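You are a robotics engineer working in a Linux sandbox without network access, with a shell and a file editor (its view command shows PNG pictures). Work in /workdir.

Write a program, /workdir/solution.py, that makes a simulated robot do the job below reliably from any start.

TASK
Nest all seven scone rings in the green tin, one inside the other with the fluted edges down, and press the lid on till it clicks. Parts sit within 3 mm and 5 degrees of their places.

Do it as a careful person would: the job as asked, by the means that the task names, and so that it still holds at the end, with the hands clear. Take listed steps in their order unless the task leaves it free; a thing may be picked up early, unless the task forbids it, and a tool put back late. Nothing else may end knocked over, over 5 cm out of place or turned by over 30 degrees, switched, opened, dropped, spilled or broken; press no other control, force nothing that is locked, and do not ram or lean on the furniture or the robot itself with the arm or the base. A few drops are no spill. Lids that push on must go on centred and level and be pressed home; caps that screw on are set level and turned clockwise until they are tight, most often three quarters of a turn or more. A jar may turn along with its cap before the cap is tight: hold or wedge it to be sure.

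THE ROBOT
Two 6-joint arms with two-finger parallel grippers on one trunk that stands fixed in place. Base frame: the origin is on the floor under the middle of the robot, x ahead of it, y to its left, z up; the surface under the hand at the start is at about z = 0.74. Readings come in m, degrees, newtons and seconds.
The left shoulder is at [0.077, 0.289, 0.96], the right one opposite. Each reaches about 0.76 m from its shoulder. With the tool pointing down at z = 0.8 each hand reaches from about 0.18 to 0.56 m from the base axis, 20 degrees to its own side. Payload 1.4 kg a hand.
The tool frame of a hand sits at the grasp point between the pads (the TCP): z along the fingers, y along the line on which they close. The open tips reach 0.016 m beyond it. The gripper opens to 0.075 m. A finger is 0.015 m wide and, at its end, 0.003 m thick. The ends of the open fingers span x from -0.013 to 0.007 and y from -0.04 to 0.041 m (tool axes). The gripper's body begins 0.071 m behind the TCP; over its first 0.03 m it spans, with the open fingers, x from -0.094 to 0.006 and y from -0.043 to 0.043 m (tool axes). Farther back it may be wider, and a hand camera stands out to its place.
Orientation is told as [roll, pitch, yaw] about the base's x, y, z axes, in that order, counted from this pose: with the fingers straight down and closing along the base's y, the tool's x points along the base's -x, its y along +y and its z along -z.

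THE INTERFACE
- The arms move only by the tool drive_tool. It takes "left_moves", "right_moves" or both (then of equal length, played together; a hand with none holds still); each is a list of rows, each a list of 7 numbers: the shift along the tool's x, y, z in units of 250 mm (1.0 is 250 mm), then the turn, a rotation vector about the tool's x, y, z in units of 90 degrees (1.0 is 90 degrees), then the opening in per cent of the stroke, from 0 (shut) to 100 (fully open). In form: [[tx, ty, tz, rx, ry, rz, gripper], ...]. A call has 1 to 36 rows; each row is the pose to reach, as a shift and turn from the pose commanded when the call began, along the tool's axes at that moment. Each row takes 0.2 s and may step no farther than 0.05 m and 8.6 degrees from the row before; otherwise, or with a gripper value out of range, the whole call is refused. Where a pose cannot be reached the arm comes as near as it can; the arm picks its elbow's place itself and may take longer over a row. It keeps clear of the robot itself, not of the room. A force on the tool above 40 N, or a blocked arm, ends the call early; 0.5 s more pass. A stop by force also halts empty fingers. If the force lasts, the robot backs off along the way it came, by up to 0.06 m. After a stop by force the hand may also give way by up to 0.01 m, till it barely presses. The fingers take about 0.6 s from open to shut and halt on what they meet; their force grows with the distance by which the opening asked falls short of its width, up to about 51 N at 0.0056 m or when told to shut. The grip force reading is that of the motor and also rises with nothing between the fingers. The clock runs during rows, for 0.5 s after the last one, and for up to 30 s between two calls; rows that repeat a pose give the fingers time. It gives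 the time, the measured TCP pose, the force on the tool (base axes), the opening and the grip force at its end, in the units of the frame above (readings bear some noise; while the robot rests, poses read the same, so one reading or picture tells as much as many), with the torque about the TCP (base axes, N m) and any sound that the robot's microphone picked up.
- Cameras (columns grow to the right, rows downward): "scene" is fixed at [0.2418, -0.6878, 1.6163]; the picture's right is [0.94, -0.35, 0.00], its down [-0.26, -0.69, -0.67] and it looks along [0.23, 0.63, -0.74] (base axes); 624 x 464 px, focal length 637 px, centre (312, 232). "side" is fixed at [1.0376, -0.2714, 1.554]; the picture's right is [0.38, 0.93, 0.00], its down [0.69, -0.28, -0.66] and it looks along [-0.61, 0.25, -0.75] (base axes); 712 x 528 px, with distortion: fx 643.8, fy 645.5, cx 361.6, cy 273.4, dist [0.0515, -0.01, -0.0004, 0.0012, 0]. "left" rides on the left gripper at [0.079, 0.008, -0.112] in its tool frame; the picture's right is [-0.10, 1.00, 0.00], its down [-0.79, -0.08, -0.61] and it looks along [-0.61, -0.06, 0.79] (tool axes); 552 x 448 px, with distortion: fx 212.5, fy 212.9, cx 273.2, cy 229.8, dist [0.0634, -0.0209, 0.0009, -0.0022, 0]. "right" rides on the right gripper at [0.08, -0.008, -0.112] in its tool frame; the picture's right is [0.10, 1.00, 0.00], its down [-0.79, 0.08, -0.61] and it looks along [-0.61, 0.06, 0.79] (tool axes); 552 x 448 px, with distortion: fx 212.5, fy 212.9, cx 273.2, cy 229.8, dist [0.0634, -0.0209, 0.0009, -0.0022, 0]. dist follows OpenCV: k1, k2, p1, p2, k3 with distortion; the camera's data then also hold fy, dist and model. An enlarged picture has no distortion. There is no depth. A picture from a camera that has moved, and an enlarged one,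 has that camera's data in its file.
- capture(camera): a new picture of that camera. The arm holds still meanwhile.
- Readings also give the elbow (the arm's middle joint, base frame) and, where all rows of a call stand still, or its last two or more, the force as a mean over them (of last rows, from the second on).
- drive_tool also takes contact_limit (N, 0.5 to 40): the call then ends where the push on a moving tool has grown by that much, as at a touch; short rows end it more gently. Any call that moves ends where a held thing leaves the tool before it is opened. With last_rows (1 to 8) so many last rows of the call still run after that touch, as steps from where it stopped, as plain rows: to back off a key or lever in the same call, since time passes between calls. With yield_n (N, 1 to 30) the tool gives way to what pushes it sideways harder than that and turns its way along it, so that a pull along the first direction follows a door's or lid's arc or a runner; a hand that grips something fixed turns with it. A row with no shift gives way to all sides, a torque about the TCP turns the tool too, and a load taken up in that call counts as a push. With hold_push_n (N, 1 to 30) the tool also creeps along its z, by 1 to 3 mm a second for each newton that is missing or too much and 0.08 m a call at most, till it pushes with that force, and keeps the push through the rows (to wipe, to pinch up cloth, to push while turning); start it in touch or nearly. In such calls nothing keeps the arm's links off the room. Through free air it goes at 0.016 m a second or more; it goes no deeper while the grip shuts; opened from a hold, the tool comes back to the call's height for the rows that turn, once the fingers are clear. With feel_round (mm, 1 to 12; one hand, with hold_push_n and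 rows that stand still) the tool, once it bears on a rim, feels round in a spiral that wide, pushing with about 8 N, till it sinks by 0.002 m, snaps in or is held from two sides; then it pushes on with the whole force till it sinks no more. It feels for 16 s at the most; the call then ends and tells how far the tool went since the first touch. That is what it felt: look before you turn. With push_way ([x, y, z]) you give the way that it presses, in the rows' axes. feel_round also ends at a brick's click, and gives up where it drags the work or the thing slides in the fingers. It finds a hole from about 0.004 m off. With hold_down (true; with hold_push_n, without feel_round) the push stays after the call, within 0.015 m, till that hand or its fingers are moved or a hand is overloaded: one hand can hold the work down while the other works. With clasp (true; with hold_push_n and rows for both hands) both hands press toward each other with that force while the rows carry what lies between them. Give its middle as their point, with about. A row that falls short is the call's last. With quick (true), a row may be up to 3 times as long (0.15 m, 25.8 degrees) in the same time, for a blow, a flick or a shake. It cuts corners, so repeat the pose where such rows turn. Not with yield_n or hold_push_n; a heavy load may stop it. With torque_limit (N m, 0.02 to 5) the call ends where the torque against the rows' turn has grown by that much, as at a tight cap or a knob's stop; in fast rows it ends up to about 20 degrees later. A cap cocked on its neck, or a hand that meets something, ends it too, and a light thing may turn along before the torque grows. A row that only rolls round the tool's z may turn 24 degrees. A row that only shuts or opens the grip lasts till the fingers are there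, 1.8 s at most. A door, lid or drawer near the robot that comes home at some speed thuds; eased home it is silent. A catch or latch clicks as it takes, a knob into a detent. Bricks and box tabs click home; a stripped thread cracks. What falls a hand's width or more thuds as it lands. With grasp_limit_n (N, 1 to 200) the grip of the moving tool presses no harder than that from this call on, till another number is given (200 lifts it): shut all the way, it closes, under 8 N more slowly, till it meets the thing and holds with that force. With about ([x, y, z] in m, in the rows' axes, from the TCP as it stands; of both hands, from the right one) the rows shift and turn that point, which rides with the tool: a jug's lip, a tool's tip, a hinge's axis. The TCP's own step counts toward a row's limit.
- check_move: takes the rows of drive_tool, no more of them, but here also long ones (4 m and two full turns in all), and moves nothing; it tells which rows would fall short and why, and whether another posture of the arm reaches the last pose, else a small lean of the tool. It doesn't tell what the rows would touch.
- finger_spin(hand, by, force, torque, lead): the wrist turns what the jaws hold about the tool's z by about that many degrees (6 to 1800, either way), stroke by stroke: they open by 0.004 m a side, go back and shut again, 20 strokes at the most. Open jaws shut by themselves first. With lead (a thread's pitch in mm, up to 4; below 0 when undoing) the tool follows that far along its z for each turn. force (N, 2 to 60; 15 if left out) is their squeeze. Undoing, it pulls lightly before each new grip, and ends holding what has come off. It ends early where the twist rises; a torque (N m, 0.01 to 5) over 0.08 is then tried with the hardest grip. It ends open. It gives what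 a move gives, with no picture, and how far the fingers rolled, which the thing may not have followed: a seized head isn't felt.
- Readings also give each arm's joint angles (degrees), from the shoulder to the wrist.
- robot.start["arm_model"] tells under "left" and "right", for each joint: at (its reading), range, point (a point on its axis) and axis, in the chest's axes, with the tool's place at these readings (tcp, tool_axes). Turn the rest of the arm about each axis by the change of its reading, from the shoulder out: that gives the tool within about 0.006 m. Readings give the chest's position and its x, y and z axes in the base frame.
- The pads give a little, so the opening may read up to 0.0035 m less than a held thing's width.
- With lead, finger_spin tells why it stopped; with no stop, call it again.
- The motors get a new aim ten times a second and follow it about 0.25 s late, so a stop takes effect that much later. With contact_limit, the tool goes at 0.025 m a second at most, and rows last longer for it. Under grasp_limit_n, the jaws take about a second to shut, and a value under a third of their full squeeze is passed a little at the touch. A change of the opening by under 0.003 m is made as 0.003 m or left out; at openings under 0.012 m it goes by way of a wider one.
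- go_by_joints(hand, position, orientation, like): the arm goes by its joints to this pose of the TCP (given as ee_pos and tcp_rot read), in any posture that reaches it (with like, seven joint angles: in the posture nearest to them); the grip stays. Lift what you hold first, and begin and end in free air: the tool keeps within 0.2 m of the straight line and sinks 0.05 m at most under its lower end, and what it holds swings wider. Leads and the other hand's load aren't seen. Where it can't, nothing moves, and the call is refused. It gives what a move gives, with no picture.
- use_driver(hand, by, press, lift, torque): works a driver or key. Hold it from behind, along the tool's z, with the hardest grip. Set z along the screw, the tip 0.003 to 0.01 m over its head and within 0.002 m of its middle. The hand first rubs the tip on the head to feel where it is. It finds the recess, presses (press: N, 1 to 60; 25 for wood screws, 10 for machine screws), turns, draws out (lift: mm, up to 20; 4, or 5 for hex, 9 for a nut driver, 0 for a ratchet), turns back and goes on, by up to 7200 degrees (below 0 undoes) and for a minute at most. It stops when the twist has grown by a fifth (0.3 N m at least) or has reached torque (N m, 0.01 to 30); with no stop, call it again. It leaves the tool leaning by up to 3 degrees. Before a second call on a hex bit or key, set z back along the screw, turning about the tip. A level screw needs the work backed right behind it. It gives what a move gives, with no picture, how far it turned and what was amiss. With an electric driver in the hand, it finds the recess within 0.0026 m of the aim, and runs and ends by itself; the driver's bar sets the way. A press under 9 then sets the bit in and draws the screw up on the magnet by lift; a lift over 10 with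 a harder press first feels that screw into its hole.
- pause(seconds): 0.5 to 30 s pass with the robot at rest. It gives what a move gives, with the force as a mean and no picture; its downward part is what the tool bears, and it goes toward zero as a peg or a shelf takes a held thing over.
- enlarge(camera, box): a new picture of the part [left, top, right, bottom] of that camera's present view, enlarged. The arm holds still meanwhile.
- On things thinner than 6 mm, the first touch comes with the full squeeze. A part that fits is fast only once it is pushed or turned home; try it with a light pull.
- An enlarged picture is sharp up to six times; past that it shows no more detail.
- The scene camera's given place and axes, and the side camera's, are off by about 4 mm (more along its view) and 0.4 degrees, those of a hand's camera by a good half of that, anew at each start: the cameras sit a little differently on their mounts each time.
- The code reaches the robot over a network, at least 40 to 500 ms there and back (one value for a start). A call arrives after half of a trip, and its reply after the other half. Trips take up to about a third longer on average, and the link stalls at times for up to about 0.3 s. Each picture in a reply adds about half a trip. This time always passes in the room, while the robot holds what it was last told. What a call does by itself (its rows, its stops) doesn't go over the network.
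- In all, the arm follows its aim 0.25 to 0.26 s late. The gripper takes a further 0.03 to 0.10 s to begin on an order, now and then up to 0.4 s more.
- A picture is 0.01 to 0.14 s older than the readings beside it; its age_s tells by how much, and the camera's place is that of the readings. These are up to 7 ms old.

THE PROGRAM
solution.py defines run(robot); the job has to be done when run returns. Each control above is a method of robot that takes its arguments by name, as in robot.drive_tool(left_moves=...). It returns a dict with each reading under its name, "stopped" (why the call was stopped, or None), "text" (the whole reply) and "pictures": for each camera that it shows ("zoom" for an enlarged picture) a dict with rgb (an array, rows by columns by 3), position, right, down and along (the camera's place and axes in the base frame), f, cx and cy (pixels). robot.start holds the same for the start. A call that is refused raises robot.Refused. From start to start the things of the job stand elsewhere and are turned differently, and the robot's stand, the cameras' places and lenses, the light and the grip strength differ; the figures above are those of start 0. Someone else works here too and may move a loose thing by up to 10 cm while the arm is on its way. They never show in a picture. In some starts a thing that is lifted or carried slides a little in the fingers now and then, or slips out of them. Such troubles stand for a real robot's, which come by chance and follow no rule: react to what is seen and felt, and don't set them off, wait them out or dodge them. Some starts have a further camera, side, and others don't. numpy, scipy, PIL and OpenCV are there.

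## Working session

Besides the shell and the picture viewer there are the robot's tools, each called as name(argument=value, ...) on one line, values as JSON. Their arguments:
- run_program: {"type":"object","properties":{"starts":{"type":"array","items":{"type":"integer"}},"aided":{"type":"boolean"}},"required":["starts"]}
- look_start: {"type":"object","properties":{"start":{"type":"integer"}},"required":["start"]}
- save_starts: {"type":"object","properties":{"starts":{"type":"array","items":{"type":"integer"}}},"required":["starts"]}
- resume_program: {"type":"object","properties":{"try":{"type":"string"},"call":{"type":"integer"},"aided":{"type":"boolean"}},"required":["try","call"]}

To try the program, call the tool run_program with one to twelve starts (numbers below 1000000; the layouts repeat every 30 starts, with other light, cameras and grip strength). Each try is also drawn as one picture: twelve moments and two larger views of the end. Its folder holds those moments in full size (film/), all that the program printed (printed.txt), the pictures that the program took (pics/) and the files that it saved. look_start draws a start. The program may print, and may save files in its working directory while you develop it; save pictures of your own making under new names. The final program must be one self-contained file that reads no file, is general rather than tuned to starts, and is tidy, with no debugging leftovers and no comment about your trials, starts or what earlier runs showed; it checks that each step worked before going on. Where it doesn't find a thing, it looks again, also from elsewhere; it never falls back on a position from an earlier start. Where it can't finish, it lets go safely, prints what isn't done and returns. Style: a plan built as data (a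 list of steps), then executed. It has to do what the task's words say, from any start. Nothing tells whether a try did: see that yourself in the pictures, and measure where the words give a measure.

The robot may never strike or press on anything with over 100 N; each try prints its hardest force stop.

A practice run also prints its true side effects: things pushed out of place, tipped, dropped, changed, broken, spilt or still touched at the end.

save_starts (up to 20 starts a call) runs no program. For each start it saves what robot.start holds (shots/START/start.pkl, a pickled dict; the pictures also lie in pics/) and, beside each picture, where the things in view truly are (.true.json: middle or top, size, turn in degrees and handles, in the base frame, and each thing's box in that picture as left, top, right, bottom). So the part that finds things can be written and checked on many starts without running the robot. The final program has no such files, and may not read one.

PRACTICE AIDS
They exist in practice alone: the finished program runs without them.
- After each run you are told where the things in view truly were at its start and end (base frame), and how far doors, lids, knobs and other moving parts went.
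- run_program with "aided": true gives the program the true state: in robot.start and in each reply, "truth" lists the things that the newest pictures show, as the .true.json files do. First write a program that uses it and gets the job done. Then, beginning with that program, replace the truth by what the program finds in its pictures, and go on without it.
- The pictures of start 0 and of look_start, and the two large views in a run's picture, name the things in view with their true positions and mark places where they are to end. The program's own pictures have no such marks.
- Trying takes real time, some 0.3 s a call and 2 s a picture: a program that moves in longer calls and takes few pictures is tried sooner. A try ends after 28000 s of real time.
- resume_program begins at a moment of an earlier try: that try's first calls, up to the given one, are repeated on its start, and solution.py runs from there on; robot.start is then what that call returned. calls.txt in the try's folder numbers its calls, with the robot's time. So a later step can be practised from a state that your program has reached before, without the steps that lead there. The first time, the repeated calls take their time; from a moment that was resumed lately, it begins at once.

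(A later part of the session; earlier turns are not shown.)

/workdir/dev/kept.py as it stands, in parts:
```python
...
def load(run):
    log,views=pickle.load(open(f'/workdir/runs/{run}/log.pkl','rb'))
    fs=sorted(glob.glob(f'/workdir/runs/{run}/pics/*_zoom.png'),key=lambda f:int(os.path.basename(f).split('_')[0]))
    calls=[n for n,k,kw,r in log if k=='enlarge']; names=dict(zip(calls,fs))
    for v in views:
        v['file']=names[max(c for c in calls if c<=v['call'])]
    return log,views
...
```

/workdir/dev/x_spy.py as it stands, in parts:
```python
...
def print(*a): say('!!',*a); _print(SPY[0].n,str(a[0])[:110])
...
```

run_program(starts=[183,185,187,189,191,194], aided=true)

```text
start 183: the program ran to its end; ended at 836 s after 713 calls; force stops 0; side effects: none; picture: runs/045_start183/film.png
truly, at the start (base frame, m): green ring tin middle [0.463, -0.109, 0.76], turned -158.0 degrees; fluted scone ring middle [0.344, -0.244, 0.756], turned 14.0 degrees; fluted scone ring middle [0.383, 0.044, 0.756], turned -3.0 degrees; fluted scone ring middle [0.244, -0.193, 0.756], turned -87.0 degrees; fluted scone ring middle [0.3, 0.042, 0.756], turned 40.0 degrees; fluted scone ring middle [0.596, -0.168, 0.756], turned 139.0 degrees; fluted scone ring middle [0.575, 0.15, 0.756], turned -73.0 degrees; fluted scone ring middle [0.527, -0.302, 0.756], turned -89.0 degrees; green tin lid middle [0.577, 0.311, 0.757], turned -161.0 degrees; black pivot nut middle [0.421, -0.682, 0.797], turned -90.0 degrees; spare oven door middle [0.497, -0.573, 0.78], turned -90.0 degrees; brass keeper nut middle [0.389, -0.732, 0.8], turned -90.0 degrees; latch keeper middle [0.421, -0.732, 0.784], turned -90.0 degrees; brass keeper nut middle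 [0.453, -0.732, 0.8], turned -90.0 degrees; new latch middle [0.421, -0.738, 0.799], turned -90.0 degrees
truly, at the end (base frame, m): green ring tin middle [0.465, -0.108, 0.76], turned -158.0 degrees; fluted scone ring middle [0.465, -0.109, 0.76], turned 29.0 degrees; fluted scone ring middle [0.464, -0.108, 0.76], turned -24.0 degrees; fluted scone ring middle [0.464, -0.109, 0.76], turned -113.0 degrees; fluted scone ring middle [0.465, -0.108, 0.76], turned 9.0 degrees; fluted scone ring middle [0.464, -0.109, 0.76], turned 153.0 degrees; fluted scone ring middle [0.464, -0.11, 0.76], turned -127.0 degrees; fluted scone ring middle [0.464, -0.109, 0.76], turned -39.0 degrees; green tin lid middle [0.465, -0.108, 0.788], turned 131.0 degrees; black pivot nut middle [0.421, -0.682, 0.797], turned -90.0 degrees; spare oven door middle [0.497, -0.573, 0.78], turned -90.0 degrees; brass keeper nut middle [0.389, -0.732, 0.8], turned -90.0 degrees; latch keeper middle [0.421, -0.732, 0.784], turned -90.0 degrees; brass keeper nut middle [0.453, -0.732, 0.8], turned -90.0 degrees; new latch middle [0.421, -0.738, 0.799], turned -90.0 degrees
89 Could not nest the 90 mm ring: dropped.
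108 Could not back off: the 90 mm ring is no longer where it was.
577 Could not press the lid on: dropped.
632 Could not press the lid on: dropped.
713 All seven rings are nested in the tin and the lid has clicked on.

start 185: the program ran to its end; ended at 1186 s after 873 calls; force stops 0; side effects: none; picture: runs/045_start185/film.png
truly, at the start (base frame, m): green ring tin middle [0.461, -0.045, 0.76], turned -4.0 degrees; fluted scone ring middle [0.334, -0.206, 0.756], turned -8.0 degrees; fluted scone ring middle [0.467, 0.059, 0.756], turned -141.0 degrees; fluted scone ring middle [0.52, -0.345, 0.756], turned -19.0 degrees; fluted scone ring middle [0.295, -0.086, 0.756], turned -49.0 degrees; fluted scone ring middle [0.603, -0.01, 0.756], turned 36.0 degrees; fluted scone ring middle [0.407, 0.245, 0.756], turned 158.0 degrees; fluted scone ring middle [0.512, -0.24, 0.756], turned 14.0 degrees; green tin lid middle [0.593, 0.292, 0.757], turned -175.0 degrees; spare oven door middle [0.497, -0.623, 0.78], turned -90.0 degrees; black pivot nut middle [0.421, -0.732, 0.797], turned -90.0 degrees; brass keeper nut middle [0.389, -0.782, 0.8], turned -90.0 degrees; latch keeper middle [0.421, -0.782, 0.784], turned -90.0 degrees; brass keeper nut middle [0.453, -0.782, 0.8], turned -90.0 degrees; new latch middle [0.421, -0.787, 0.799], turned -90.0 degrees
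truly, at the end (base frame, m): green ring tin middle [0.36, 0.025, 0.76], turned 11.0 degrees; fluted scone ring middle [0.359, 0.024, 0.76], turned 20.0 degrees; fluted scone ring middle [0.36, 0.025, 0.76], turned -153.0 degrees; fluted scone ring middle [0.359, 0.025, 0.76], turned 33.0 degrees; fluted scone ring middle [0.359, 0.025, 0.76], turned -33.0 degrees; fluted scone ring middle [0.359, 0.025, 0.76], turned 57.0 degrees; fluted scone ring middle [0.36, 0.025, 0.76], turned 178.0 degrees; fluted scone ring middle [0.36, 0.026, 0.76], turned 56.0 degrees; green tin lid middle [0.36, 0.025, 0.788], turned -156.0 degrees; spare oven door middle [0.497, -0.623, 0.78], turned -90.0 degrees; black pivot nut middle [0.421, -0.732, 0.797], turned -90.0 degrees; brass keeper nut middle [0.389, -0.782, 0.8], turned -90.0 degrees
190 Could not nest the 80 mm ring: dropped.
217 Could not back off: the left hand does not settle where it should.
231 Could not back off: the 80 mm ring is no longer where it was.
245 Could not back off: the 80 mm ring is no longer where it was.
355 Could not nest the 80 mm ring: the 80 mm ring is nowhere to be seen.
738 Could not press the lid on: dropped.
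789 Could not press the lid on: dropped.
873 All seven rings are nested in the tin and the lid has clicked on.

start 187: the program ran to its end; ended at 2009 s after 1644 calls; force stops 0; side effects: none; picture: runs/045_start187/film.png
truly, at the start (base frame, m): green ring tin middle [0.527, -0.07, 0.76], turned -89.0 degrees; fluted scone ring middle [0.475, 0.132, 0.756], turned -145.0 degrees; fluted scone ring middle [0.485, 0.233, 0.756], turned -128.0 degrees; fluted scone ring middle [0.546, -0.192, 0.756], turned 162.0 degrees; fluted scone ring middle [0.266, 0.005, 0.756], turned 171.0 degrees; fluted scone ring middle [0.386, 0.02, 0.756], turned -49.0 degrees; fluted scone ring middle [0.638, -0.061, 0.756], turned -93.0 degrees; fluted scone ring middle [0.321, -0.211, 0.756], turned 128.0 degrees; green tin lid middle [0.351, 0.244, 0.757], turned 92.0 degrees
truly, at the end (base frame, m): green ring tin middle [0.338, -0.075, 0.76], turned -60.0 degrees; fluted scone ring middle [0.338, -0.074, 0.76], turned 176.0 degrees; fluted scone ring middle [0.337, -0.075, 0.76], turned 175.0 degrees; fluted scone ring middle [0.338, -0.074, 0.76], turned -173.0 degrees; fluted scone ring middle [0.338, -0.076, 0.76], turned 153.0 degrees; fluted scone ring middle [0.338, -0.076, 0.76], turned -8.0 degrees; fluted scone ring middle [0.338, -0.075, 0.76], turned -76.0 degrees; fluted scone ring middle [0.338, -0.074, 0.76], turned 150.0 degrees; green tin lid middle [0.477, 0.058, 0.757], turned 72.0 degrees; spare oven door middle [0.497, -0.623, 0.78], turned -90.0 degrees; black pivot nut middle [0.421, -0.732, 0.797], turned -90.0 degrees
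78 Could not stand the tin within easy reach: the tin is no longer where it was.
279 Could not nest the 70 mm ring: dropped.
465 Could not centre the 60 mm ring: the 70 mm ring stays 5.2 mm off the middle.
508 Could not centre the 60 mm ring: the 70 mm ring stays 5.2 mm off the middle.
671 Could not centre the 50 mm ring: the 70 mm ring stays 5.2 mm off the middle.
710 Could not centre the 50 mm ring: the 70 mm ring stays 5.2 mm off the middle.
804 Could not centre the 40 mm ring: the 70 mm ring stays 5.4 mm off the middle.
845 Could not centre the 40 mm ring: the 70 mm ring stays 5.4 mm off the middle.
975 Could not centre the 30 mm ring: the 70 mm ring stays 5.4 mm off the middle.
1104 Could not centre the 30 mm ring: the 70 mm ring stays 5.2 mm off the middle.
1124 Could not press the lid on: dropped.
1219 Could not press the lid on: the 70 mm ring stays 5.5 mm off the middle.
1364 Could not press the lid on: the 70 mm ring stays 5.1 mm off the middle.
1447 Could not press the lid on: the 70 mm ring stays 5.6 mm off the middle.
1555 Could not press the lid on: the 70 mm ring stays 5.2 mm off the middle.
1642 Could not press the lid on: the 70 mm ring stays 5.4 mm off the middle.
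1644 Not done: centre the 60 mm ring; centre the 50 mm ring; centre the 40 mm ring; centre the 30 mm ring; press th

start 189: the program ran to its end; ended at 757 s after 604 calls; force stops 0; side effects: none; picture: runs/045_start189/film.png
truly, at the start (base frame, m): green ring tin middle [0.503, 0.075, 0.76], turned 0.0 degrees; fluted scone ring middle [0.5, -0.013, 0.756], turned 80.0 degrees; fluted scone ring middle [0.351, -0.119, 0.756], turned -34.0 degrees; fluted scone ring middle [0.368, -0.224, 0.756], turned 32.0 degrees; fluted scone ring middle [0.579, -0.029, 0.756], turned -167.0 degrees; fluted scone ring middle [0.245, -0.066, 0.756], turned -115.0 degrees; fluted scone ring middle [0.339, 0.227, 0.756], turned -97.0 degrees; fluted scone ring middle [0.599, -0.208, 0.756], turned 29.0 degrees; green tin lid middle [0.629, 0.339, 0.757], turned -70.0 degrees; black pivot nut middle [0.421, -0.632, 0.797], turned -90.0 degrees; spare oven door middle [0.497, -0.523, 0.78], turned -90.0 degrees; brass keeper nut middle [0.389, -0.682, 0.8], turned -90.0 degrees; latch keeper middle [0.421, -0.682, 0.784], turned -90.0 degrees; brass keeper nut middle [0.453, -0.682, 0.8], turned -90.0 degrees; new latch middle [0.421, -0.687, 0.799], turned -90.0 degrees
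truly, at the end (base frame, m): green ring tin middle [0.385, 0.009, 0.76], turned -16.0 degrees; fluted scone ring middle [0.5, -0.013, 0.756], turned 80.0 degrees; fluted scone ring middle [0.351, -0.119, 0.756], turned -34.0 degrees; fluted scone ring middle [0.368, -0.224, 0.756], turned 32.0 degrees; fluted scone ring middle [0.579, -0.029, 0.756], turned -167.0 degrees; fluted scone ring middle [0.385, 0.008, 0.76], turned -16.0 degrees; fluted scone ring middle [0.385, 0.008, 0.76], turned -123.0 degrees; fluted scone ring middle [0.385, 0.009, 0.76], turned 63.0 degrees; green tin lid middle [0.629, 0.339, 0.757], turned -70.0 degrees; spare oven door middle [0.497, -0.523, 0.78], turned -90.0 degrees
239 Could not nest the 70 mm ring: dropped.
299 Could not nest the 70 mm ring: something is in the left hand's way.
331 Could not nest the 70 mm ring: something is in the left hand's way.
381 Could not nest the 70 mm ring: the 70 mm ring is not seated in the tin.
488 Could not nest the 70 mm ring: the 70 mm ring is nowhere to be seen.
598 Could not nest the 70 mm ring: the 70 mm ring is nowhere to be seen.
604 Not done: nest the 70 mm ring; centre the 70 mm ring; nest the 60 mm ring; centre the 60 mm ring; nest the 50

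start 191: the program ran to its end; ended at 1399 s after 1266 calls; force stops 0; side effects: none; picture: runs/045_start191/film.png
truly, at the start (base frame, m): green ring tin middle [0.307, -0.12, 0.76], turned 18.0 degrees; fluted scone ring middle [0.39, 0.11, 0.756], turned 25.0 degrees; fluted scone ring middle [0.561, -0.055, 0.756], turned 149.0 degrees; fluted scone ring middle [0.481, -0.099, 0.756], turned 58.0 degrees; fluted scone ring middle [0.369, 0.19, 0.756], turned 24.0 degrees; fluted scone ring middle [0.466, -0.203, 0.756], turned 169.0 degrees; fluted scone ring middle [0.496, 0.082, 0.756], turned 19.0 degrees; fluted scone ring middle [0.547, -0.343, 0.756], turned 174.0 degrees; green tin lid middle [0.552, 0.255, 0.757], turned 98.0 degrees; spare oven door middle [0.497, -0.623, 0.78], turned -90.0 degrees; black pivot nut middle [0.421, -0.732, 0.797], turned -90.0 degrees; brass keeper nut middle [0.389, -0.782, 0.8], turned -90.0 degrees; latch keeper middle [0.421, -0.782, 0.784], turned -90.0 degrees; brass keeper nut middle [0.453, -0.782, 0.8], turned -90.0 degrees; new latch middle [0.421, -0.787, 0.799], turned -90.0 degrees
truly, at the end (base frame, m): green ring tin middle [0.368, -0.041, 0.76], turned 24.0 degrees; fluted scone ring middle [0.369, -0.041, 0.76], turned 16.0 degrees; fluted scone ring middle [0.367, -0.042, 0.76], turned 166.0 degrees; fluted scone ring middle [0.369, -0.041, 0.76], turned 72.0 degrees; fluted scone ring middle [0.367, -0.042, 0.76], turned -7.0 degrees; fluted scone ring middle [0.368, -0.042, 0.76], turned -163.0 degrees; fluted scone ring middle [0.368, -0.041, 0.76], turned -4.0 degrees; fluted scone ring middle [0.368, -0.042, 0.76], turned -140.0 degrees; green tin lid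 middle [0.536, 0.054, 0.757], turned 115.0 degrees; spare oven door middle [0.497, -0.623, 0.78], turned -90.0 degrees; black pivot nut middle [0.421, -0.732, 0.797], turned -90.0 degrees; brass keeper nut middle [0.389, -0.782, 0.8], turned -90.0 degrees
239 Could not nest the 60 mm ring: dropped.
342 Could not centre the 60 mm ring: the 60 mm ring does not show clearly in the tin.
391 Could not centre the 60 mm ring: the 60 mm ring stays 5.8 mm off the middle.
489 Could not centre the 50 mm ring: the 60 mm ring stays 5.2 mm off the middle.
528 Could not centre the 50 mm ring: the 60 mm ring stays 5.3 mm off the middle.
718 Could not centre the 30 mm ring: the 60 mm ring stays 5.2 mm off the middle.
805 Could not centre the 30 mm ring: the 60 mm ring stays 5.2 mm off the middle.
825 Could not press the lid on: dropped.
997 Could not press the lid on: the 60 mm ring stays 5.7 mm off the middle.
1111 Could not press the lid on: the 60 mm ring stays 5.6 mm off the middle.
1158 Could not press the lid on: the 60 mm ring stays 5.1 mm off the middle.
1201 Could not press the lid on: the 60 mm ring stays 5.7 mm off the middle.
1238 Could not press the lid on: dropped.
1266 Not done: centre the 60 mm ring; centre the 50 mm ring; centre the 30 mm ring; press the lid on.

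start 194: the program ran to its end; ended at 965 s after 773 calls; force stops 0; side effects: none; picture: runs/045_start194/film.png
truly, at the start (base frame, m): green ring tin middle [0.577, -0.123, 0.76], turned 19.0 degrees; fluted scone ring middle [0.431, -0.156, 0.756], turned 60.0 degrees; fluted scone ring middle [0.486, -0.002, 0.756], turned -67.0 degrees; fluted scone ring middle [0.317, -0.052, 0.756], turned -79.0 degrees; fluted scone ring middle [0.352, 0.033, 0.756], turned -24.0 degrees; fluted scone ring middle [0.527, -0.265, 0.756], turned -55.0 degrees; fluted scone ring middle [0.369, 0.234, 0.756], turned 155.0 degrees; fluted scone ring middle [0.324, -0.28, 0.756], turned -93.0 degrees; green tin lid middle [0.653, 0.226, 0.757], turned -90.0 degrees
truly, at the end (base frame, m): green ring tin middle [0.421, -0.065, 0.76], turned 36.0 degrees; fluted scone ring middle [0.42, -0.066, 0.76], turned 74.0 degrees; fluted scone ring middle [0.42, -0.065, 0.76], turned -69.0 degrees; fluted scone ring middle [0.42, -0.065, 0.76], turned -92.0 degrees; fluted scone ring middle [0.421, -0.065, 0.76], turned -40.0 degrees; fluted scone ring middle [0.421, -0.066, 0.76], turned -24.0 degrees; fluted scone ring middle [0.421, -0.065, 0.76], turned 109.0 degrees; fluted scone ring middle [0.42, -0.066, 0.76], turned -63.0 degrees; green tin lid middle [0.359, 0.128, 0.757], turned -55.0 degrees; spare oven door middle [0.497, -0.623, 0.78], turned -90.0 degrees; black pivot nut middle [0.421, -0.732, 0.797], turned -90.0 degrees; brass keeper nut middle [0.389, -0.782, 0.8], turned -90.0 degrees
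175 Could not nest the 80 mm ring: dropped.
526 Could not press the lid on: dropped.
575 Could not press the lid on: the left arm stopped short (stopped in row 9 (left hand): the held thing left the 
655 Could not press the lid on: dropped.
715 Could not press the lid on: the right hand does not settle where it should.
743 Could not press the lid on: the right hand does not settle where it should.
771 Could not press the lid on: the right hand does not settle where it should.
773 Not done: press the lid on.
```

```bash
cd /workdir; ls runs/045_start194; grep -n "FALLEN\|RETRIEVE\|DROP\|Could not" runs/045_start{187,191,189,194}/*.txt | cut -c1-220 | grep -v printed | head -80
```

```text
calls.txt
film
film.png
log.pkl
pics
printed.txt
solution.py
steers.pkl
trace.txt
runs/045_start187/trace.txt:44: 78 !! Could not stand the tin within easy reach: the tin is no longer where it was.
runs/045_start187/trace.txt:150:279 DROP 70 at 57
runs/045_start187/trace.txt:151:279 !! Could not nest the 70 mm ring: dropped.
runs/045_start187/trace.txt:154:285 FALLEN 70 true tilt 180 z 0 none
runs/045_start187/trace.txt:155:285 RETRIEVE 70 left cpu 11
runs/045_start187/trace.txt:323:465 !! Could not centre the 60 mm ring: the 70 mm ring stays 5.2 mm off the middle.
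runs/045_start187/trace.txt:387:508 !! Could not centre the 60 mm ring: the 70 mm ring stays 5.2 mm off the middle.
runs/045_start187/trace.txt:592:671 !! Could not centre the 50 mm ring: the 70 mm ring stays 5.2 mm off the middle.
runs/045_start187/trace.txt:650:710 !! Could not centre the 50 mm ring: the 70 mm ring stays 5.2 mm off the middle.
runs/045_start187/trace.txt:752:804 !! Could not centre the 40 mm ring: the 70 mm ring stays 5.4 mm off the middle.
runs/045_start187/trace.txt:813:845 !! Could not centre the 40 mm ring: the 70 mm ring stays 5.4 mm off the middle.
runs/045_start187/trace.txt:968:975 !! Could not centre the 30 mm ring: the 70 mm ring stays 5.4 mm off the middle.
runs/045_start187/trace.txt:1159:1104 !! Could not centre the 30 mm ring: the 70 mm ring stays 5.2 mm off the middle.
runs/045_start187/trace.txt:1166:1124 DROP lid at 91
runs/045_start187/trace.txt:1167:1124 !! Could not press the lid on: dropped.
runs/045_start187/trace.txt:1170:1130 FALLEN lid true tilt 24 z 22 found tilt [ 4.5 23.1] z 27 err [12.7 22.7  4. ]
runs/045_start187/trace.txt:1177:1144 RETRIEVE lid picked cpu 13
runs/045_start187/trace.txt:1278:1219 !! Could not press the lid on: the 70 mm ring stays 5.5 mm off the middle.
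runs/045_start187/trace.txt:1493:1364 !! Could not press the lid on: the 70 mm ring stays 5.1 mm off the middle.
runs/045_start187/trace.txt:1616:1447 !! Could not press the lid on: the 70 mm ring stays 5.6 mm off the middle.
runs/045_start187/trace.txt:1776:1555 !! Could not press the lid on: the 70 mm ring stays 5.2 mm off the middle.
runs/045_start187/trace.txt:1905:1642 !! Could not press the lid on: the 70 mm ring stays 5.4 mm off the middle.
runs/045_start191/trace.txt:133:239 DROP 60 at 35
runs/045_start191/trace.txt:134:239 !! Could not nest the 60 mm ring: dropped.
runs/045_start191/trace.txt:137:245 FALLEN 60 true tilt 180 z 0 none
runs/045_start191/trace.txt:138:245 RETRIEVE 60 left cpu 11
runs/045_start191/trace.txt:222:342 !! Could not centre the 60 mm ring: the 60 mm ring does not show clearly in the tin.
runs/045_start191/trace.txt:295:391 !! Could not centre the 60 mm ring: the 60 mm ring stays 5.8 mm off the middle.
runs/045_start191/trace.txt:403:489 !! Could not centre the 50 mm ring: the 60 mm ring stays 5.2 mm off the middle.
runs/045_start191/trace.txt:461:528 !! Could not centre the 50 mm ring: the 60 mm ring stays 5.3 mm off the middle.
runs/045_start191/trace.txt:661:718 !! Could not centre the 30 mm ring: the 60 mm ring stays 5.2 mm off the middle.
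runs/045_start191/trace.txt:790:805 !! Could not centre the 30 mm ring: the 60 mm ring stays 5.2 mm off the middle.
runs/045_start191/trace.txt:797:825 DROP lid at 49
runs/045_start191/trace.txt:798:825 !! Could not press the lid on: dropped.
runs/045_start191/trace.txt:801:831 FALLEN lid true tilt 27 z 23 found tilt [11.1 23.7] z 25 err [-1.9  6.   1.2]
runs/045_start191/trace.txt:809:847 RETRIEVE lid picked cpu 13
runs/045_start191/trace.txt:1021:997 !! Could not press the lid on: the 60 mm ring stays 5.7 mm off the middle.
runs/045_start191/trace.txt:1190:1111 !! Could not press the lid on: the 60 mm ring stays 5.6 mm off the middle.
runs/045_start191/trace.txt:1260:1158 !! Could not press the lid on: the 60 mm ring stays 5.1 mm off the middle.
runs/045_start191/trace.txt:1324:1201 !! Could not press the lid on: the 60 mm ring stays 5.7 mm off the middle.
runs/045_start191/trace.txt:1355:1238 DROP lid at 88
runs/045_start191/trace.txt:1356:1238 !! Could not press the lid on: dropped.
runs/045_start191/trace.txt:1359:1244 FALLEN lid true tilt 27 z 23 found tilt [ 8.5 24.5] z 26 err [-1.4  6.   2. ]
runs/045_start191/trace.txt:1366:1258 RETRIEVE lid picked cpu 14
runs/045_start189/trace.txt:156:239 DROP 70 at 44
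runs/045_start189/trace.txt:157:239 !! Could not nest the 70 mm ring: dropped.
runs/045_start189/trace.txt:160:246 FALLEN 70 true tilt 0 z 62 none
runs/045_start189/trace.txt:161:246 RETRIEVE 70 left cpu 12
runs/045_start189/trace.txt:194:299 !! Could not nest the 70 mm ring: something is in the left hand's way.
runs/045_start189/trace.txt:212:331 !! Could not nest the 70 mm ring: something is in the left hand's way.
runs/045_start189/trace.txt:252:381 !! Could not nest the 70 mm ring: the 70 mm ring is not seated in the tin.
runs/045_start189/trace.txt:263:488 !! Could not nest the 70 mm ring: the 70 mm ring is nowhere to be seen.
runs/045_start189/trace.txt:266:493 FALLEN 70 true tilt 180 z 4 none
runs/045_start189/trace.txt:267:493 RETRIEVE 70 left cpu 13
runs/045_start189/trace.txt:277:598 !! Could not nest the 70 mm ring: the 70 mm ring is nowhere to be seen.
runs/045_start189/trace.txt:280:603 FALLEN 70 true tilt 180 z 4 none
runs/045_start189/trace.txt:281:603 RETRIEVE 70 left cpu 15
runs/045_start194/trace.txt:87:175 DROP 80 at 48
runs/045_start194/trace.txt:88:175 !! Could not nest the 80 mm ring: dropped.
runs/045_start194/trace.txt:91:181 FALLEN 80 true tilt 46 z 24 found tilt [-30.7 -26.7] z 31 err [-7.9  0.6  2. ]
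runs/045_start194/trace.txt:98:195 RETRIEVE 80 picked cpu 21
runs/045_start194/trace.txt:295:526 DROP lid at 36
runs/045_start194/trace.txt:296:526 !! Could not press the lid on: dropped.
runs/045_start194/trace.txt:299:532 FALLEN lid true tilt 26 z 23 found tilt [ 2.3 25. ] z 26 err [-6.8  3.   1.7]
runs/045_start194/trace.txt:306:547 RETRIEVE lid picked cpu 12
runs/045_start194/trace.txt:320:575 !! Could not press the lid on: the left arm stopped short (stopped in row 9 (left hand): the held thing left the tool; the commanded pose is now the measured one).
runs/045_start194/trace.txt:323:583 FALLEN lid true tilt 0 z 1 found tilt [0.5 0.1] z 2 err [0.1 0.3 1.2]
runs/045_start194/trace.txt:324:583 RETRIEVE lid left cpu 13
runs/045_start194/trace.txt:357:655 DROP lid at 70
runs/045_start194/trace.txt:358:655 !! Could not press the lid on: dropped.
runs/045_start194/trace.txt:361:662 FALLEN lid true tilt 28 z 24 found tilt [ 4.9 24.9] z 23 err [-1.  -3.7 -2. ]
runs/045_start194/trace.txt:368:676 RETRIEVE lid picked cpu 15
runs/045_start194/trace.txt:388:715 !! Could not press the lid on: the right hand does not settle where it should.
runs/045_start194/trace.txt:404:743 !! Could not press the lid on: the right hand does not settle where it should.
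runs/045_start194/trace.txt:420:771 !! Could not press the lid on: the right hand does not settle where it should.
```

```bash
cd /workdir; sed -n 357,425p runs/045_start194/trace.txt | cut -c1-200
```

```text
655 DROP lid at 70
655 !! Could not press the lid on: dropped.
662   sight fallen_pose lid sup 0.42 d [ 12.4 -17.8  -6.7] z 23.3 tilt [ 4.9 24.9] vs true [ -2.4 -10.8]
662   sight fallen_pose lid sup 0.41 d [ 13.8 -18.   -6. ] z 24.0 tilt [ 9.2 23.4] vs true [ -1. -11.]
662 FALLEN lid true tilt 28 z 24 found tilt [ 4.9 24.9] z 23 err [-1.  -3.7 -2. ]
665   sight follow lid sup 0.48 d [6.6 4.8 4.6] z 27.9 tilt [ 4.5 25.8] vs true [ 4.2 -6.1]
667   sight follow lid sup 0.54 d [-0.2 -0.5  0.1] z 27.9 tilt [ 4.7 25.4] vs true [ 4.  -6.6]
669   sight follow lid sup 0.54 d [-1.1  1.1 -0.6] z 27.3 tilt [ 4.2 26.3] vs true [ 2.9 -5.5]
671   sight follow lid sup 0.47 d [-0.7  0.6 -0.3] z 27.0 tilt [ 4.3 26.1] vs true [ 2.1 -4.9]
673   sight follow lid sup 0.48 d [-0.3 -0.4 -0. ] z 27.0 tilt [ 4.1 26.5] vs true [ 1.8 -5.3]
676 picked lid left lean 20 gap 22.2 grip_height 16.6 tilt [ 4.9 25.8]
676 RETRIEVE lid picked cpu 15
682 put down lid [360. 130.]
686   sight glance tin sup 0.40 d [ 0.1 -0.6  0.4] z 0.4 tilt [-0.2  0. ] vs true [-8.   2.2]
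686   learn right [ 1.3  0.9 -0.4  2.3  3.1 -1.1]
688   sight spot_tin tin sup 0.41 d [-3.   1.3 -1.2] z -1.2 tilt [-0.  -0.3] vs true [-11.1   3.6]
688   tin sup 0.41 90(0.79) 80(0.79) 70(0.79) 60(0.79) 50(0.80) 40(0.79) 30(0.75)
688   nudged 30 True 90:[-0.3 -0.6]/[-1. -1.] 80:[0.3 0.3]/[0. 0.] 70:[-0.2 -0.7]/[ 0. -1.] 60:[ 0.1 -0.1]/[0. 0.] 50:[-0.3  0.4]/[-1.  0.] 40:[-0.7 -0.4]/[-1.  0.] 30:[-0.8 -0.7]/[-1. -1.]
691   sight glance lid sup 0.48 d [-3.9 -1.2 -1.3] z -1.3 tilt [ 0.6 -0.1] vs true [-2.9  0.8]
691   learn left [ 0.5 -0.5  0.6 -0.3  2.4  0.3]
695   sight follow lid sup 0.28 d [-12.6   8.    2.8] z 2.8 tilt [-0.3 -0.3] vs true [-15.1   8.8]
697   sight follow lid sup 0.29 d [-1.  -0.6  0.1] z 2.9 tilt [-0.4 -0.5] vs true [-16.1   8.2]
699   sight follow lid sup 0.29 d [ 2.2 -1.4  0.2] z 3.1 tilt [-0.4 -0.4] vs true [-13.9   6.8]
701   sight follow lid sup 0.29 d [ 0.4 -0.1  0.3] z 3.3 tilt [-0.3 -0.4] vs true [-13.5   6.7]
703   sight follow lid sup 0.28 d [-0.4  0.  -1.2] z 2.1 tilt [-0.4 -0.3] vs true [-13.9   6.7]
705   sight follow lid sup 0.28 d [-0.3  0.4  0.9] z 3.0 tilt [-0.5 -0.4] vs true [-14.2   7.1]
707   sight follow lid sup 0.28 d [-0.8 -0.2  0.7] z 3.7 tilt [-0.1 -0.5] vs true [-15.1   6.9]
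709   sight follow lid sup 0.28 d [-0.3  0.7 -0.5] z 3.2 tilt [-0.3 -0.4] vs true [-15.3   7.6]
711   sight follow lid sup 0.29 d [-0.  -0.3 -1. ] z 2.3 tilt [-0.5 -0.4] vs true [-15.4   7.3]
713   sight follow lid sup 0.29 d [ 1.2 -0.6  0.6] z 2.9 tilt [-0.5 -0.4] vs true [-14.2   6.8]
715   sight follow lid sup 0.29 d [ 0.5  0.1 -1.1] z 1.8 tilt [-0.5 -0.3] vs true [-13.6   6.9]
715 !! Could not press the lid on: the right hand does not settle where it should.
718   sight spot_tin tin sup 0.41 d [-2.9  2.2 -1.1] z -1.1 tilt [-0.1 -0.2] vs true [-11.    4.5]
718   tin sup 0.40 90(0.79) 80(0.79) 70(0.79) 60(0.79) 50(0.79) 40(0.79) 30(0.75)
718   nudged 30 True 90:[-0.3 -0.6]/[-1. -1.] 80:[0.3 0.4]/[0. 0.] 70:[-0.2 -0.7]/[ 0. -1.] 60:[ 0.2 -0. ]/[0. 0.] 50:[-0.3  0.4]/[-1.  0.] 40:[-0.7 -0.4]/[-1.  0.] 30:[-0.8 -0.7]/[-1. -1.]
721   sight glance lid sup 0.48 d [11.1 -6.9 -2.1] z -2.1 tilt [ 0.4 -0. ] vs true [-2.5 -0. ]
721   learn left [ 0.5 -0.6  0.7 -0.3  2.5  0.4]
725   sight follow lid sup 0.33 d [-11.3   8.6   2.6] z 2.6 tilt [-0.5 -0.5] vs true [-14.5   9.1]
727   sight follow lid sup 0.35 d [-1.3 -0.5  0.9] z 3.5 tilt [-0.2 -1.2] vs true [-15.7   8.5]
729   sight follow lid sup 0.35 d [ 1.5 -1.1  0.3] z 3.7 tilt [-0.2 -1.2] vs true [-14.2   7.5]
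731   sight follow lid sup 0.35 d [ 0.1 -0.6 -0.2] z 3.5 tilt [-0.2 -1.2] vs true [-14.2   6.8]
733   sight follow lid sup 0.36 d [0.4 0.3 0.4] z 3.9 tilt [-0.3 -1.3] vs true [-13.8   7.1]
735   sight follow lid sup 0.36 d [-0.5 -0.2 -0.6] z 3.3 tilt [-0.2 -1.2] vs true [-14.2   7. ]
737   sight follow lid sup 0.35 d [-0.3  0.9  0.5] z 3.8 tilt [-0.2 -1.3] vs true [-14.5   7.8]
739   sight follow lid sup 0.35 d [-0.4 -0.2  0.2] z 4.1 tilt [-0.  -1.2] vs true [-14.9   7.6]
741   sight follow lid sup 0.35 d [-0.4  0.4 -0.1] z 4.0 tilt [-0.2 -1.2] vs true [-15.3   8.1]
743   sight follow lid sup 0.36 d [ 1.  -0.6 -0.4] z 3.5 tilt [-0.3 -1.3] vs true [-14.3   7.5]
743 !! Could not press the lid on: the right hand does not settle where it should.
746   sight spot_tin tin sup 0.41 d [-2.8  2.  -0.9] z -0.9 tilt [-0.1 -0.3] vs true [-10.9   4.2]
746   tin sup 0.41 90(0.79) 80(0.79) 70(0.79) 60(0.79) 50(0.79) 40(0.79) 30(0.75)
746   nudged 30 True 90:[-0.3 -0.5]/[-1. -1.] 80:[0.3 0.4]/[0. 0.] 70:[-0.2 -0.7]/[ 0. -1.] 60:[ 0.1 -0. ]/[0. 0.] 50:[-0.2  0.5]/[-1.  0.] 40:[-0.7 -0.3]/[-1.  0.] 30:[-0.8 -0.7]/[-1. -1.]
749   sight glance lid sup 0.49 d [11.1 -7.2 -1.8] z -1.8 tilt [ 0.4 -0.1] vs true [-3.2  0.3]
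749   learn left [ 0.5 -0.7  0.8 -0.3  2.5  0.5]
753   sight follow lid sup 0.27 d [-11.7   7.6   3. ] z 3.0 tilt [-0.1 -0.2] vs true [-15.5   8.3]
755   sight follow lid sup 0.27 d [-0.8 -0.3 -0.2] z 2.7 tilt [-0.2 -0.2] vs true [-16.2   7.9]
757   sight follow lid sup 0.28 d [ 1.8 -1.5  0.5] z 3.2 tilt [-0.3 -0.3] vs true [-14.4   6.4]
759   sight follow lid sup 0.28 d [-0.1 -0.7 -0.6] z 2.6 tilt [-0.2 -0.3] vs true [-14.5   5.8]
761   sight follow lid sup 0.27 d [-0.   0.5  1. ] z 3.6 tilt [-0.2 -0.3] vs true [-14.6   6.3]
763   sight follow lid sup 0.27 d [-0.3  0.2 -0.2] z 3.4 tilt [-0.2 -0.3] vs true [-14.9   6.5]
765   sight follow lid sup 0.28 d [-0.1  0.2 -0.2] z 3.3 tilt [-0.3 -0.3] vs true [-14.9   6.7]
767   sight follow lid sup 0.28 d [-0.2 -0.3 -0.2] z 3.0 tilt [-0.1 -0.4] vs true [-15.2   6.3]
769   sight follow lid sup 0.28 d [-0.2  0.6 -0.1] z 2.9 tilt [-0.3 -0.2] vs true [-15.3   6.9]
771   sight follow lid sup 0.27 d [-0.2 -0.3  0. ] z 3.0 tilt [-0.2 -0.3] vs true [-15.6   6.7]
771 !! Could not press the lid on: the right hand does not settle where it should.
773 !! Not done: press the lid on.
```

View /workdir/runs/045_start194/film.png

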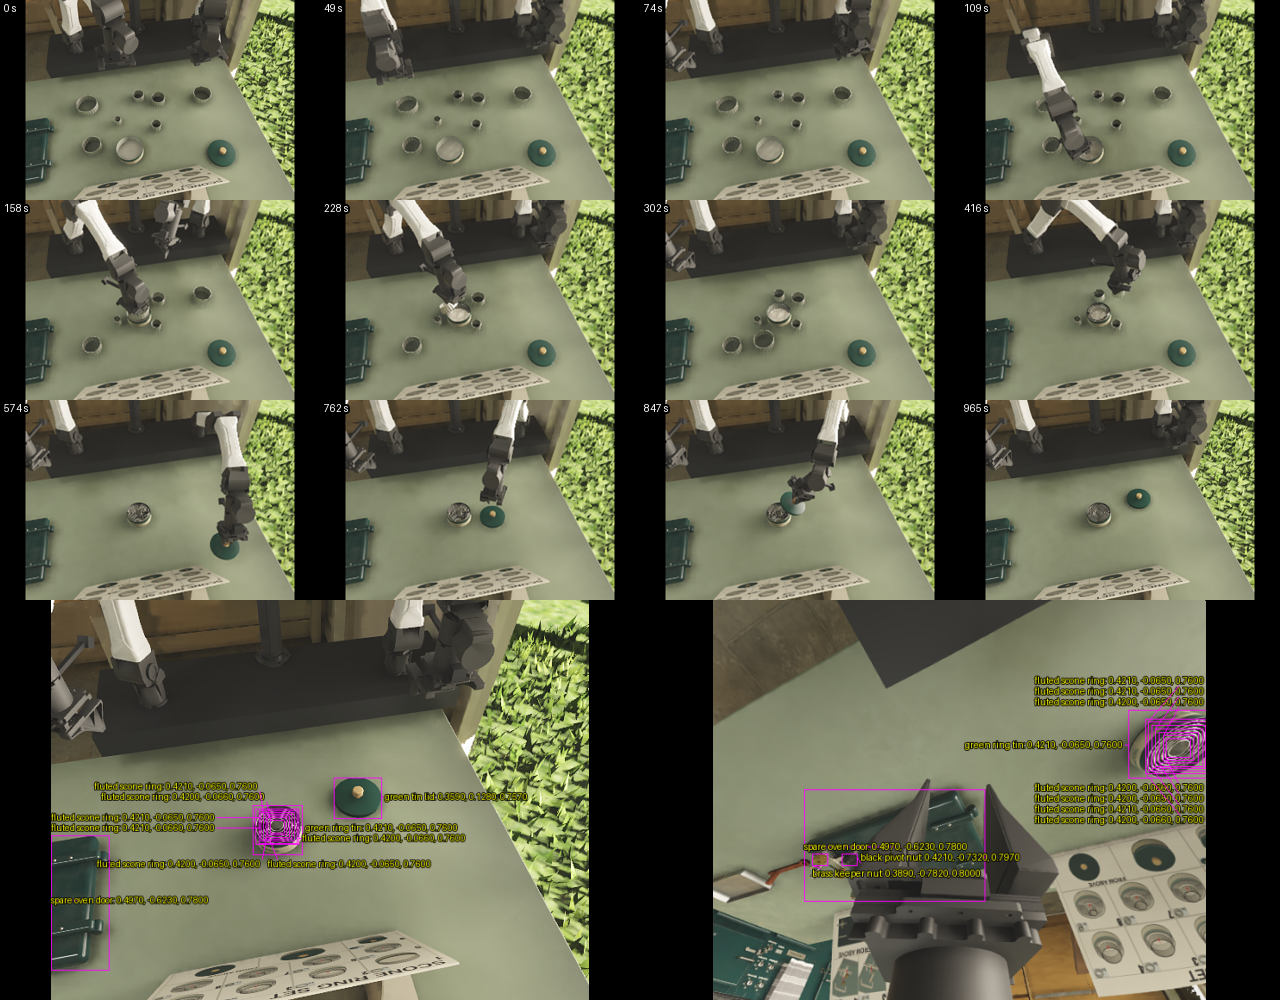

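```bash
cd /workdir; grep -n "steers" dev/x_spy.py | cut -c1-400; sed -n '695,716p' runs/045_start194/calls.txt | cut -c1-250; python3 - <<'EOF'
import pickle,numpy as np
np.set_printoptions(precision=2,suppress=True,linewidth=200)
S=pickle.load(open('/workdir/runs/045_start194/steers.pkl','rb'))
print(len(S)); print(S[-1])
EOF
```

```text
14:    def __init__(s,robot): s._r=robot; s.start=robot.start; s.Refused=robot.Refused; s.n=0; s.pics=0; s.truth=things(robot.start.get('truth')); s.log=[]; s.lines=[]; s.views=[]; s.steers=[]
84:    SPY[0].steers.append(dict(call=SPY[0].n,arm=arm.name,q=arm.joints,dq=arm.joints-q,e=e,want=want@Z*1000,miss=miss,push=push,held=JOB[0].held and key(JOB[0].held.part),r=length(goal[:2,3]-arm.base),who=sys._getframe(1).f_code.co_name))
104:        pickle.dump((robot.log,robot.views),open('log.pkl','wb')); pickle.dump(robot.steers,open('steers.pkl','wb')); open('trace.txt','w').write('\n'.join(robot.lines)+'\n')
695 880.3 s enlarge
696 882.1 s drive_tool
697 882.2 s enlarge
698 883.5 s drive_tool
699 883.6 s enlarge
700 885.2 s drive_tool
701 885.3 s enlarge
702 886.8 s drive_tool
703 886.9 s enlarge
704 888.3 s drive_tool
705 888.4 s enlarge
706 889.7 s drive_tool
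707 889.8 s enlarge
708 891.3 s drive_tool
709 891.4 s enlarge
710 892.9 s drive_tool
711 893.0 s enlarge
712 894.4 s drive_tool
713 894.5 s enlarge
714 896.0 s drive_tool
715 896.1 s enlarge
716 897.7 s drive_tool
217
{'call': 770, 'arm': 'right', 'q': array([ 0.97,  0.93,  1.18,  0.66,  1.4 , -0.32]), 'dq': array([ 0.  ,  0.  , -0.01,  0.01,  0.  ,  0.  ]), 'e': array([-0.01,  0.02, -0.04,  0.03,  0.  , -0.  ]), 'want': array([ 3.5 , -3.65,  2.37]), 'miss': array([-1.8 ,  4.27, -1.5 ]), 'push': 0.0, 'held': None, 'r': np.float64(0.5152133582482307), 'who': 'settle'}
```

```bash
cd /workdir; sed -n 76,86p dev/x_spy.py | cut -c1-400; python3 - <<'EOF'
import pickle,numpy as np
np.set_printoptions(precision=2,suppress=True,linewidth=200)
S=pickle.load(open('/workdir/runs/045_start194/steers.pkl','rb'))
for s in S:
    if s['call']>690: print(s['call'],'q',np.degrees(s['q']).round(1),'dq',np.degrees(s['dq']),'want',s['want'],'miss',s['miss'])
EOF
```

```text
        d=difference(g.hold@frame(g.part.hub),h@frame(g.part.hub)); m=difference(g.hold@frame(g.part.hub),g.meant@frame(g.part.hub))
        if g.unseen or length(d[:3])>.002 or length(d[3:])>2*DEG or sys.exc_info()[0]: say('  TRACK',key(g.part),'sup %.2f'%SPY[0].refined,'unseen',g.unseen,'change',d[:3]*1000,d[3:]/DEG,'drift',m[:3]*1000,m[3:]/DEG,'gap %.1f'%(g.arm.gap*1000))
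        keep(view,tag='track',k=key(g.part),found=view.tool@g.hold,guess=view.tool@h)
Grasp.track=track
_steer=Arm.steer
def steer(arm,goal,point=FINGERTIP,push=0.0):
    q=arm.joints; want=apply(goal,point)-apply(arm.pose,point); _steer(arm,goal,point,push); Z=arm.upright(goal[:3,3])[:3,:3]
    e=np.linalg.solve(arm.chain(arm.joints)[1],difference(arm.aim,arm.reading)); miss=(apply(arm.pose,point)-apply(goal,point))@Z*1000
    SPY[0].steers.append(dict(call=SPY[0].n,arm=arm.name,q=arm.joints,dq=arm.joints-q,e=e,want=want@Z*1000,miss=miss,push=push,held=JOB[0].held and key(JOB[0].held.part),r=length(goal[:2,3]-arm.base),who=sys._getframe(1).f_code.co_name))
    if push: say('  press',push,'miss',miss,difference(arm.pose,goal)[3:]@Z/DEG,'F',arm.force@Z,arm.reply.get('heard'))
Arm.steer=steer
696 q [56.5 51.8 67.1 38.4 87.   1.5] dq [ 1.9  1.6  2.9 -4.3  0.1  0.2] want [  2.85   9.35 -20.66] miss [-2.59  7.3  -3.86]
698 q [56.2 51.7 67.6 38.3 86.9  0.9] dq [-0.3 -0.1  0.5 -0.1 -0.1 -0.6] want [ 1.57 -6.77  3.94] miss [-3.85  3.78 -6.04]
700 q [55.9 51.7 67.5 38.4 86.9  0.9] dq [-0.3  0.  -0.1  0.1  0.   0. ] want [ 3.87 -6.33  6.24] miss [-3.94  4.19 -5.36]
702 q [56.  52.8 68.2 36.2 86.9  0.9] dq [ 0.1  1.1  0.7 -2.2  0.   0. ] want [  4.04  -4.57 -10.36] miss [-1.55  4.64 -1.  ]
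704 q [55.8 52.7 69.6 34.9 86.7  1.1] dq [-0.2 -0.1  1.4 -1.3 -0.2  0.2] want [ 1.36 -4.34 -0.2 ] miss [-3.26  3.94 -5.26]
706 q [55.9 52.7 69.2 35.5 87.   1.1] dq [ 0.1  0.  -0.4  0.6  0.3  0. ] want [ 3.41 -3.46  6.15] miss [-3.9   2.9  -4.63]
708 q [56.  52.7 69.5 35.3 87.   1.3] dq [ 0.1  0.   0.3 -0.2  0.   0.2] want [ 3.29 -2.3   5.34] miss [-4.46  3.97 -6.45]
710 q [56.3 52.9 68.3 36.1 87.   1.2] dq [ 0.3  0.2 -1.2  0.8  0.  -0.1] want [ 4.91 -3.37  5.93] miss [-2.43  5.39 -2.44]
712 q [56.1 52.7 69.2 35.3 87.1  1.4] dq [-0.2 -0.2  0.9 -0.8  0.1  0.2] want [ 2.17 -5.52  1.48] miss [-2.82  4.16 -3.73]
714 q [56.  53.  68.2 36.3 86.9  1.3] dq [-0.1  0.3 -1.   1.  -0.2 -0.1] want [ 3.01 -5.45  4.35] miss [-2.12  4.71 -2.14]
726 q [57.1 53.  65.1 41.1 93.9 21.1] dq [ 1.6  2.   2.1 -3.4  0.1  0.2] want [  3.48   7.62 -19.86] miss [-5.24  5.92 -6.28]
728 q [57.  52.9 64.6 41.5 93.9 21. ] dq [-0.1 -0.1 -0.5  0.4  0.  -0.1] want [ 4.1  -5.16  7.17] miss [-2.72  4.37 -3.92]
730 q [56.8 53.5 66.9 38.1 94.  21.2] dq [-0.2  0.6  2.3 -3.4  0.1  0.2] want [  2.66  -6.17 -11.81] miss [-2.68  4.36 -2.78]
732 q [56.8 53.5 67.7 37.5 93.7 20.8] dq [ 0.   0.   0.8 -0.6 -0.3 -0.4] want [ 2.17 -4.74  2.53] miss [-3.83  4.67 -5.38]
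734 q [56.8 53.8 66.  38.9 94.  21. ] dq [ 0.   0.3 -1.7  1.4  0.3  0.2] want [ 4.32 -4.85  5.8 ] miss [-1.63  4.95 -1.34]
736 q [56.8 53.7 67.  38.2 93.9 20.6] dq [ 0.  -0.1  1.  -0.7 -0.1 -0.4] want [ 1.24 -4.65  0.74] miss [-3.45  4.02 -4.46]
738 q [56.8 53.7 67.1 37.9 93.9 20.6] dq [ 0.   0.   0.1 -0.3  0.   0. ] want [ 4.02 -3.36  4.97] miss [-3.29  3.6  -5.32]
740 q [56.9 53.7 66.9 38.1 94.1 20.8] dq [ 0.1  0.  -0.2  0.2  0.2  0.2] want [ 2.92 -3.33  5.57] miss [-2.57  4.47 -4.19]
742 q [56.9 53.7 66.9 38.  93.9 20.9] dq [ 0.   0.   0.  -0.1 -0.2  0.1] want [ 2.68 -3.9   4.06] miss [-2.36  3.89 -4.07]
754 q [ 55.6  52.3  66.1  40.2  80.1 -17.8] dq [ 1.6  1.6  2.7 -3.7 -0.1  0.4] want [  1.67   8.41 -19.48] miss [-3.22  6.34 -3.89]
756 q [ 55.3  52.2  66.5  39.9  79.9 -18.5] dq [-0.3 -0.1  0.4 -0.3 -0.2 -0.7] want [ 2.52 -5.89  3.67] miss [-3.86  3.19 -5.73]
758 q [ 55.2  53.3  67.1  37.8  79.9 -18.4] dq [-0.1  1.1  0.6 -2.1  0.   0.1] want [ 3.61 -5.51 -9.77] miss [-0.64  4.81 -0.86]
760 q [ 55.1  53.3  68.2  37.3  80.  -18.3] dq [-0.1  0.   1.1 -0.5  0.1  0.1] want [ 0.01 -5.04  0.24] miss [-4.23  3.78 -5.08]
762 q [ 55.2  53.1  67.9  37.5  80.  -18.2] dq [ 0.1 -0.2 -0.3  0.2  0.   0.1] want [ 4.63 -3.5   6.06] miss [-2.82  4.02 -3.22]
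764 q [ 55.1  53.1  68.4  37.   79.9 -18.4] dq [-0.1  0.   0.5 -0.5 -0.1 -0.2] want [ 2.83 -3.64  3.02] miss [-3.46  3.74 -4.77]
766 q [ 55.2  53.1  67.6  37.7  80.  -18.3] dq [ 0.1  0.  -0.8  0.7  0.1  0.1] want [ 3.59 -3.59  4.62] miss [-2.12  3.43 -1.19]
768 q [ 55.2  53.1  67.9  37.5  80.  -18.3] dq [ 0.   0.   0.3 -0.2  0.   0. ] want [ 1.72 -3.43  0.95] miss [-3.09  4.11 -2.44]
770 q [ 55.3  53.3  67.4  37.8  80.1 -18.2] dq [ 0.1  0.2 -0.5  0.3  0.1  0.1] want [ 3.5  -3.65  2.37] miss [-1.8   4.27 -1.5 ]
```

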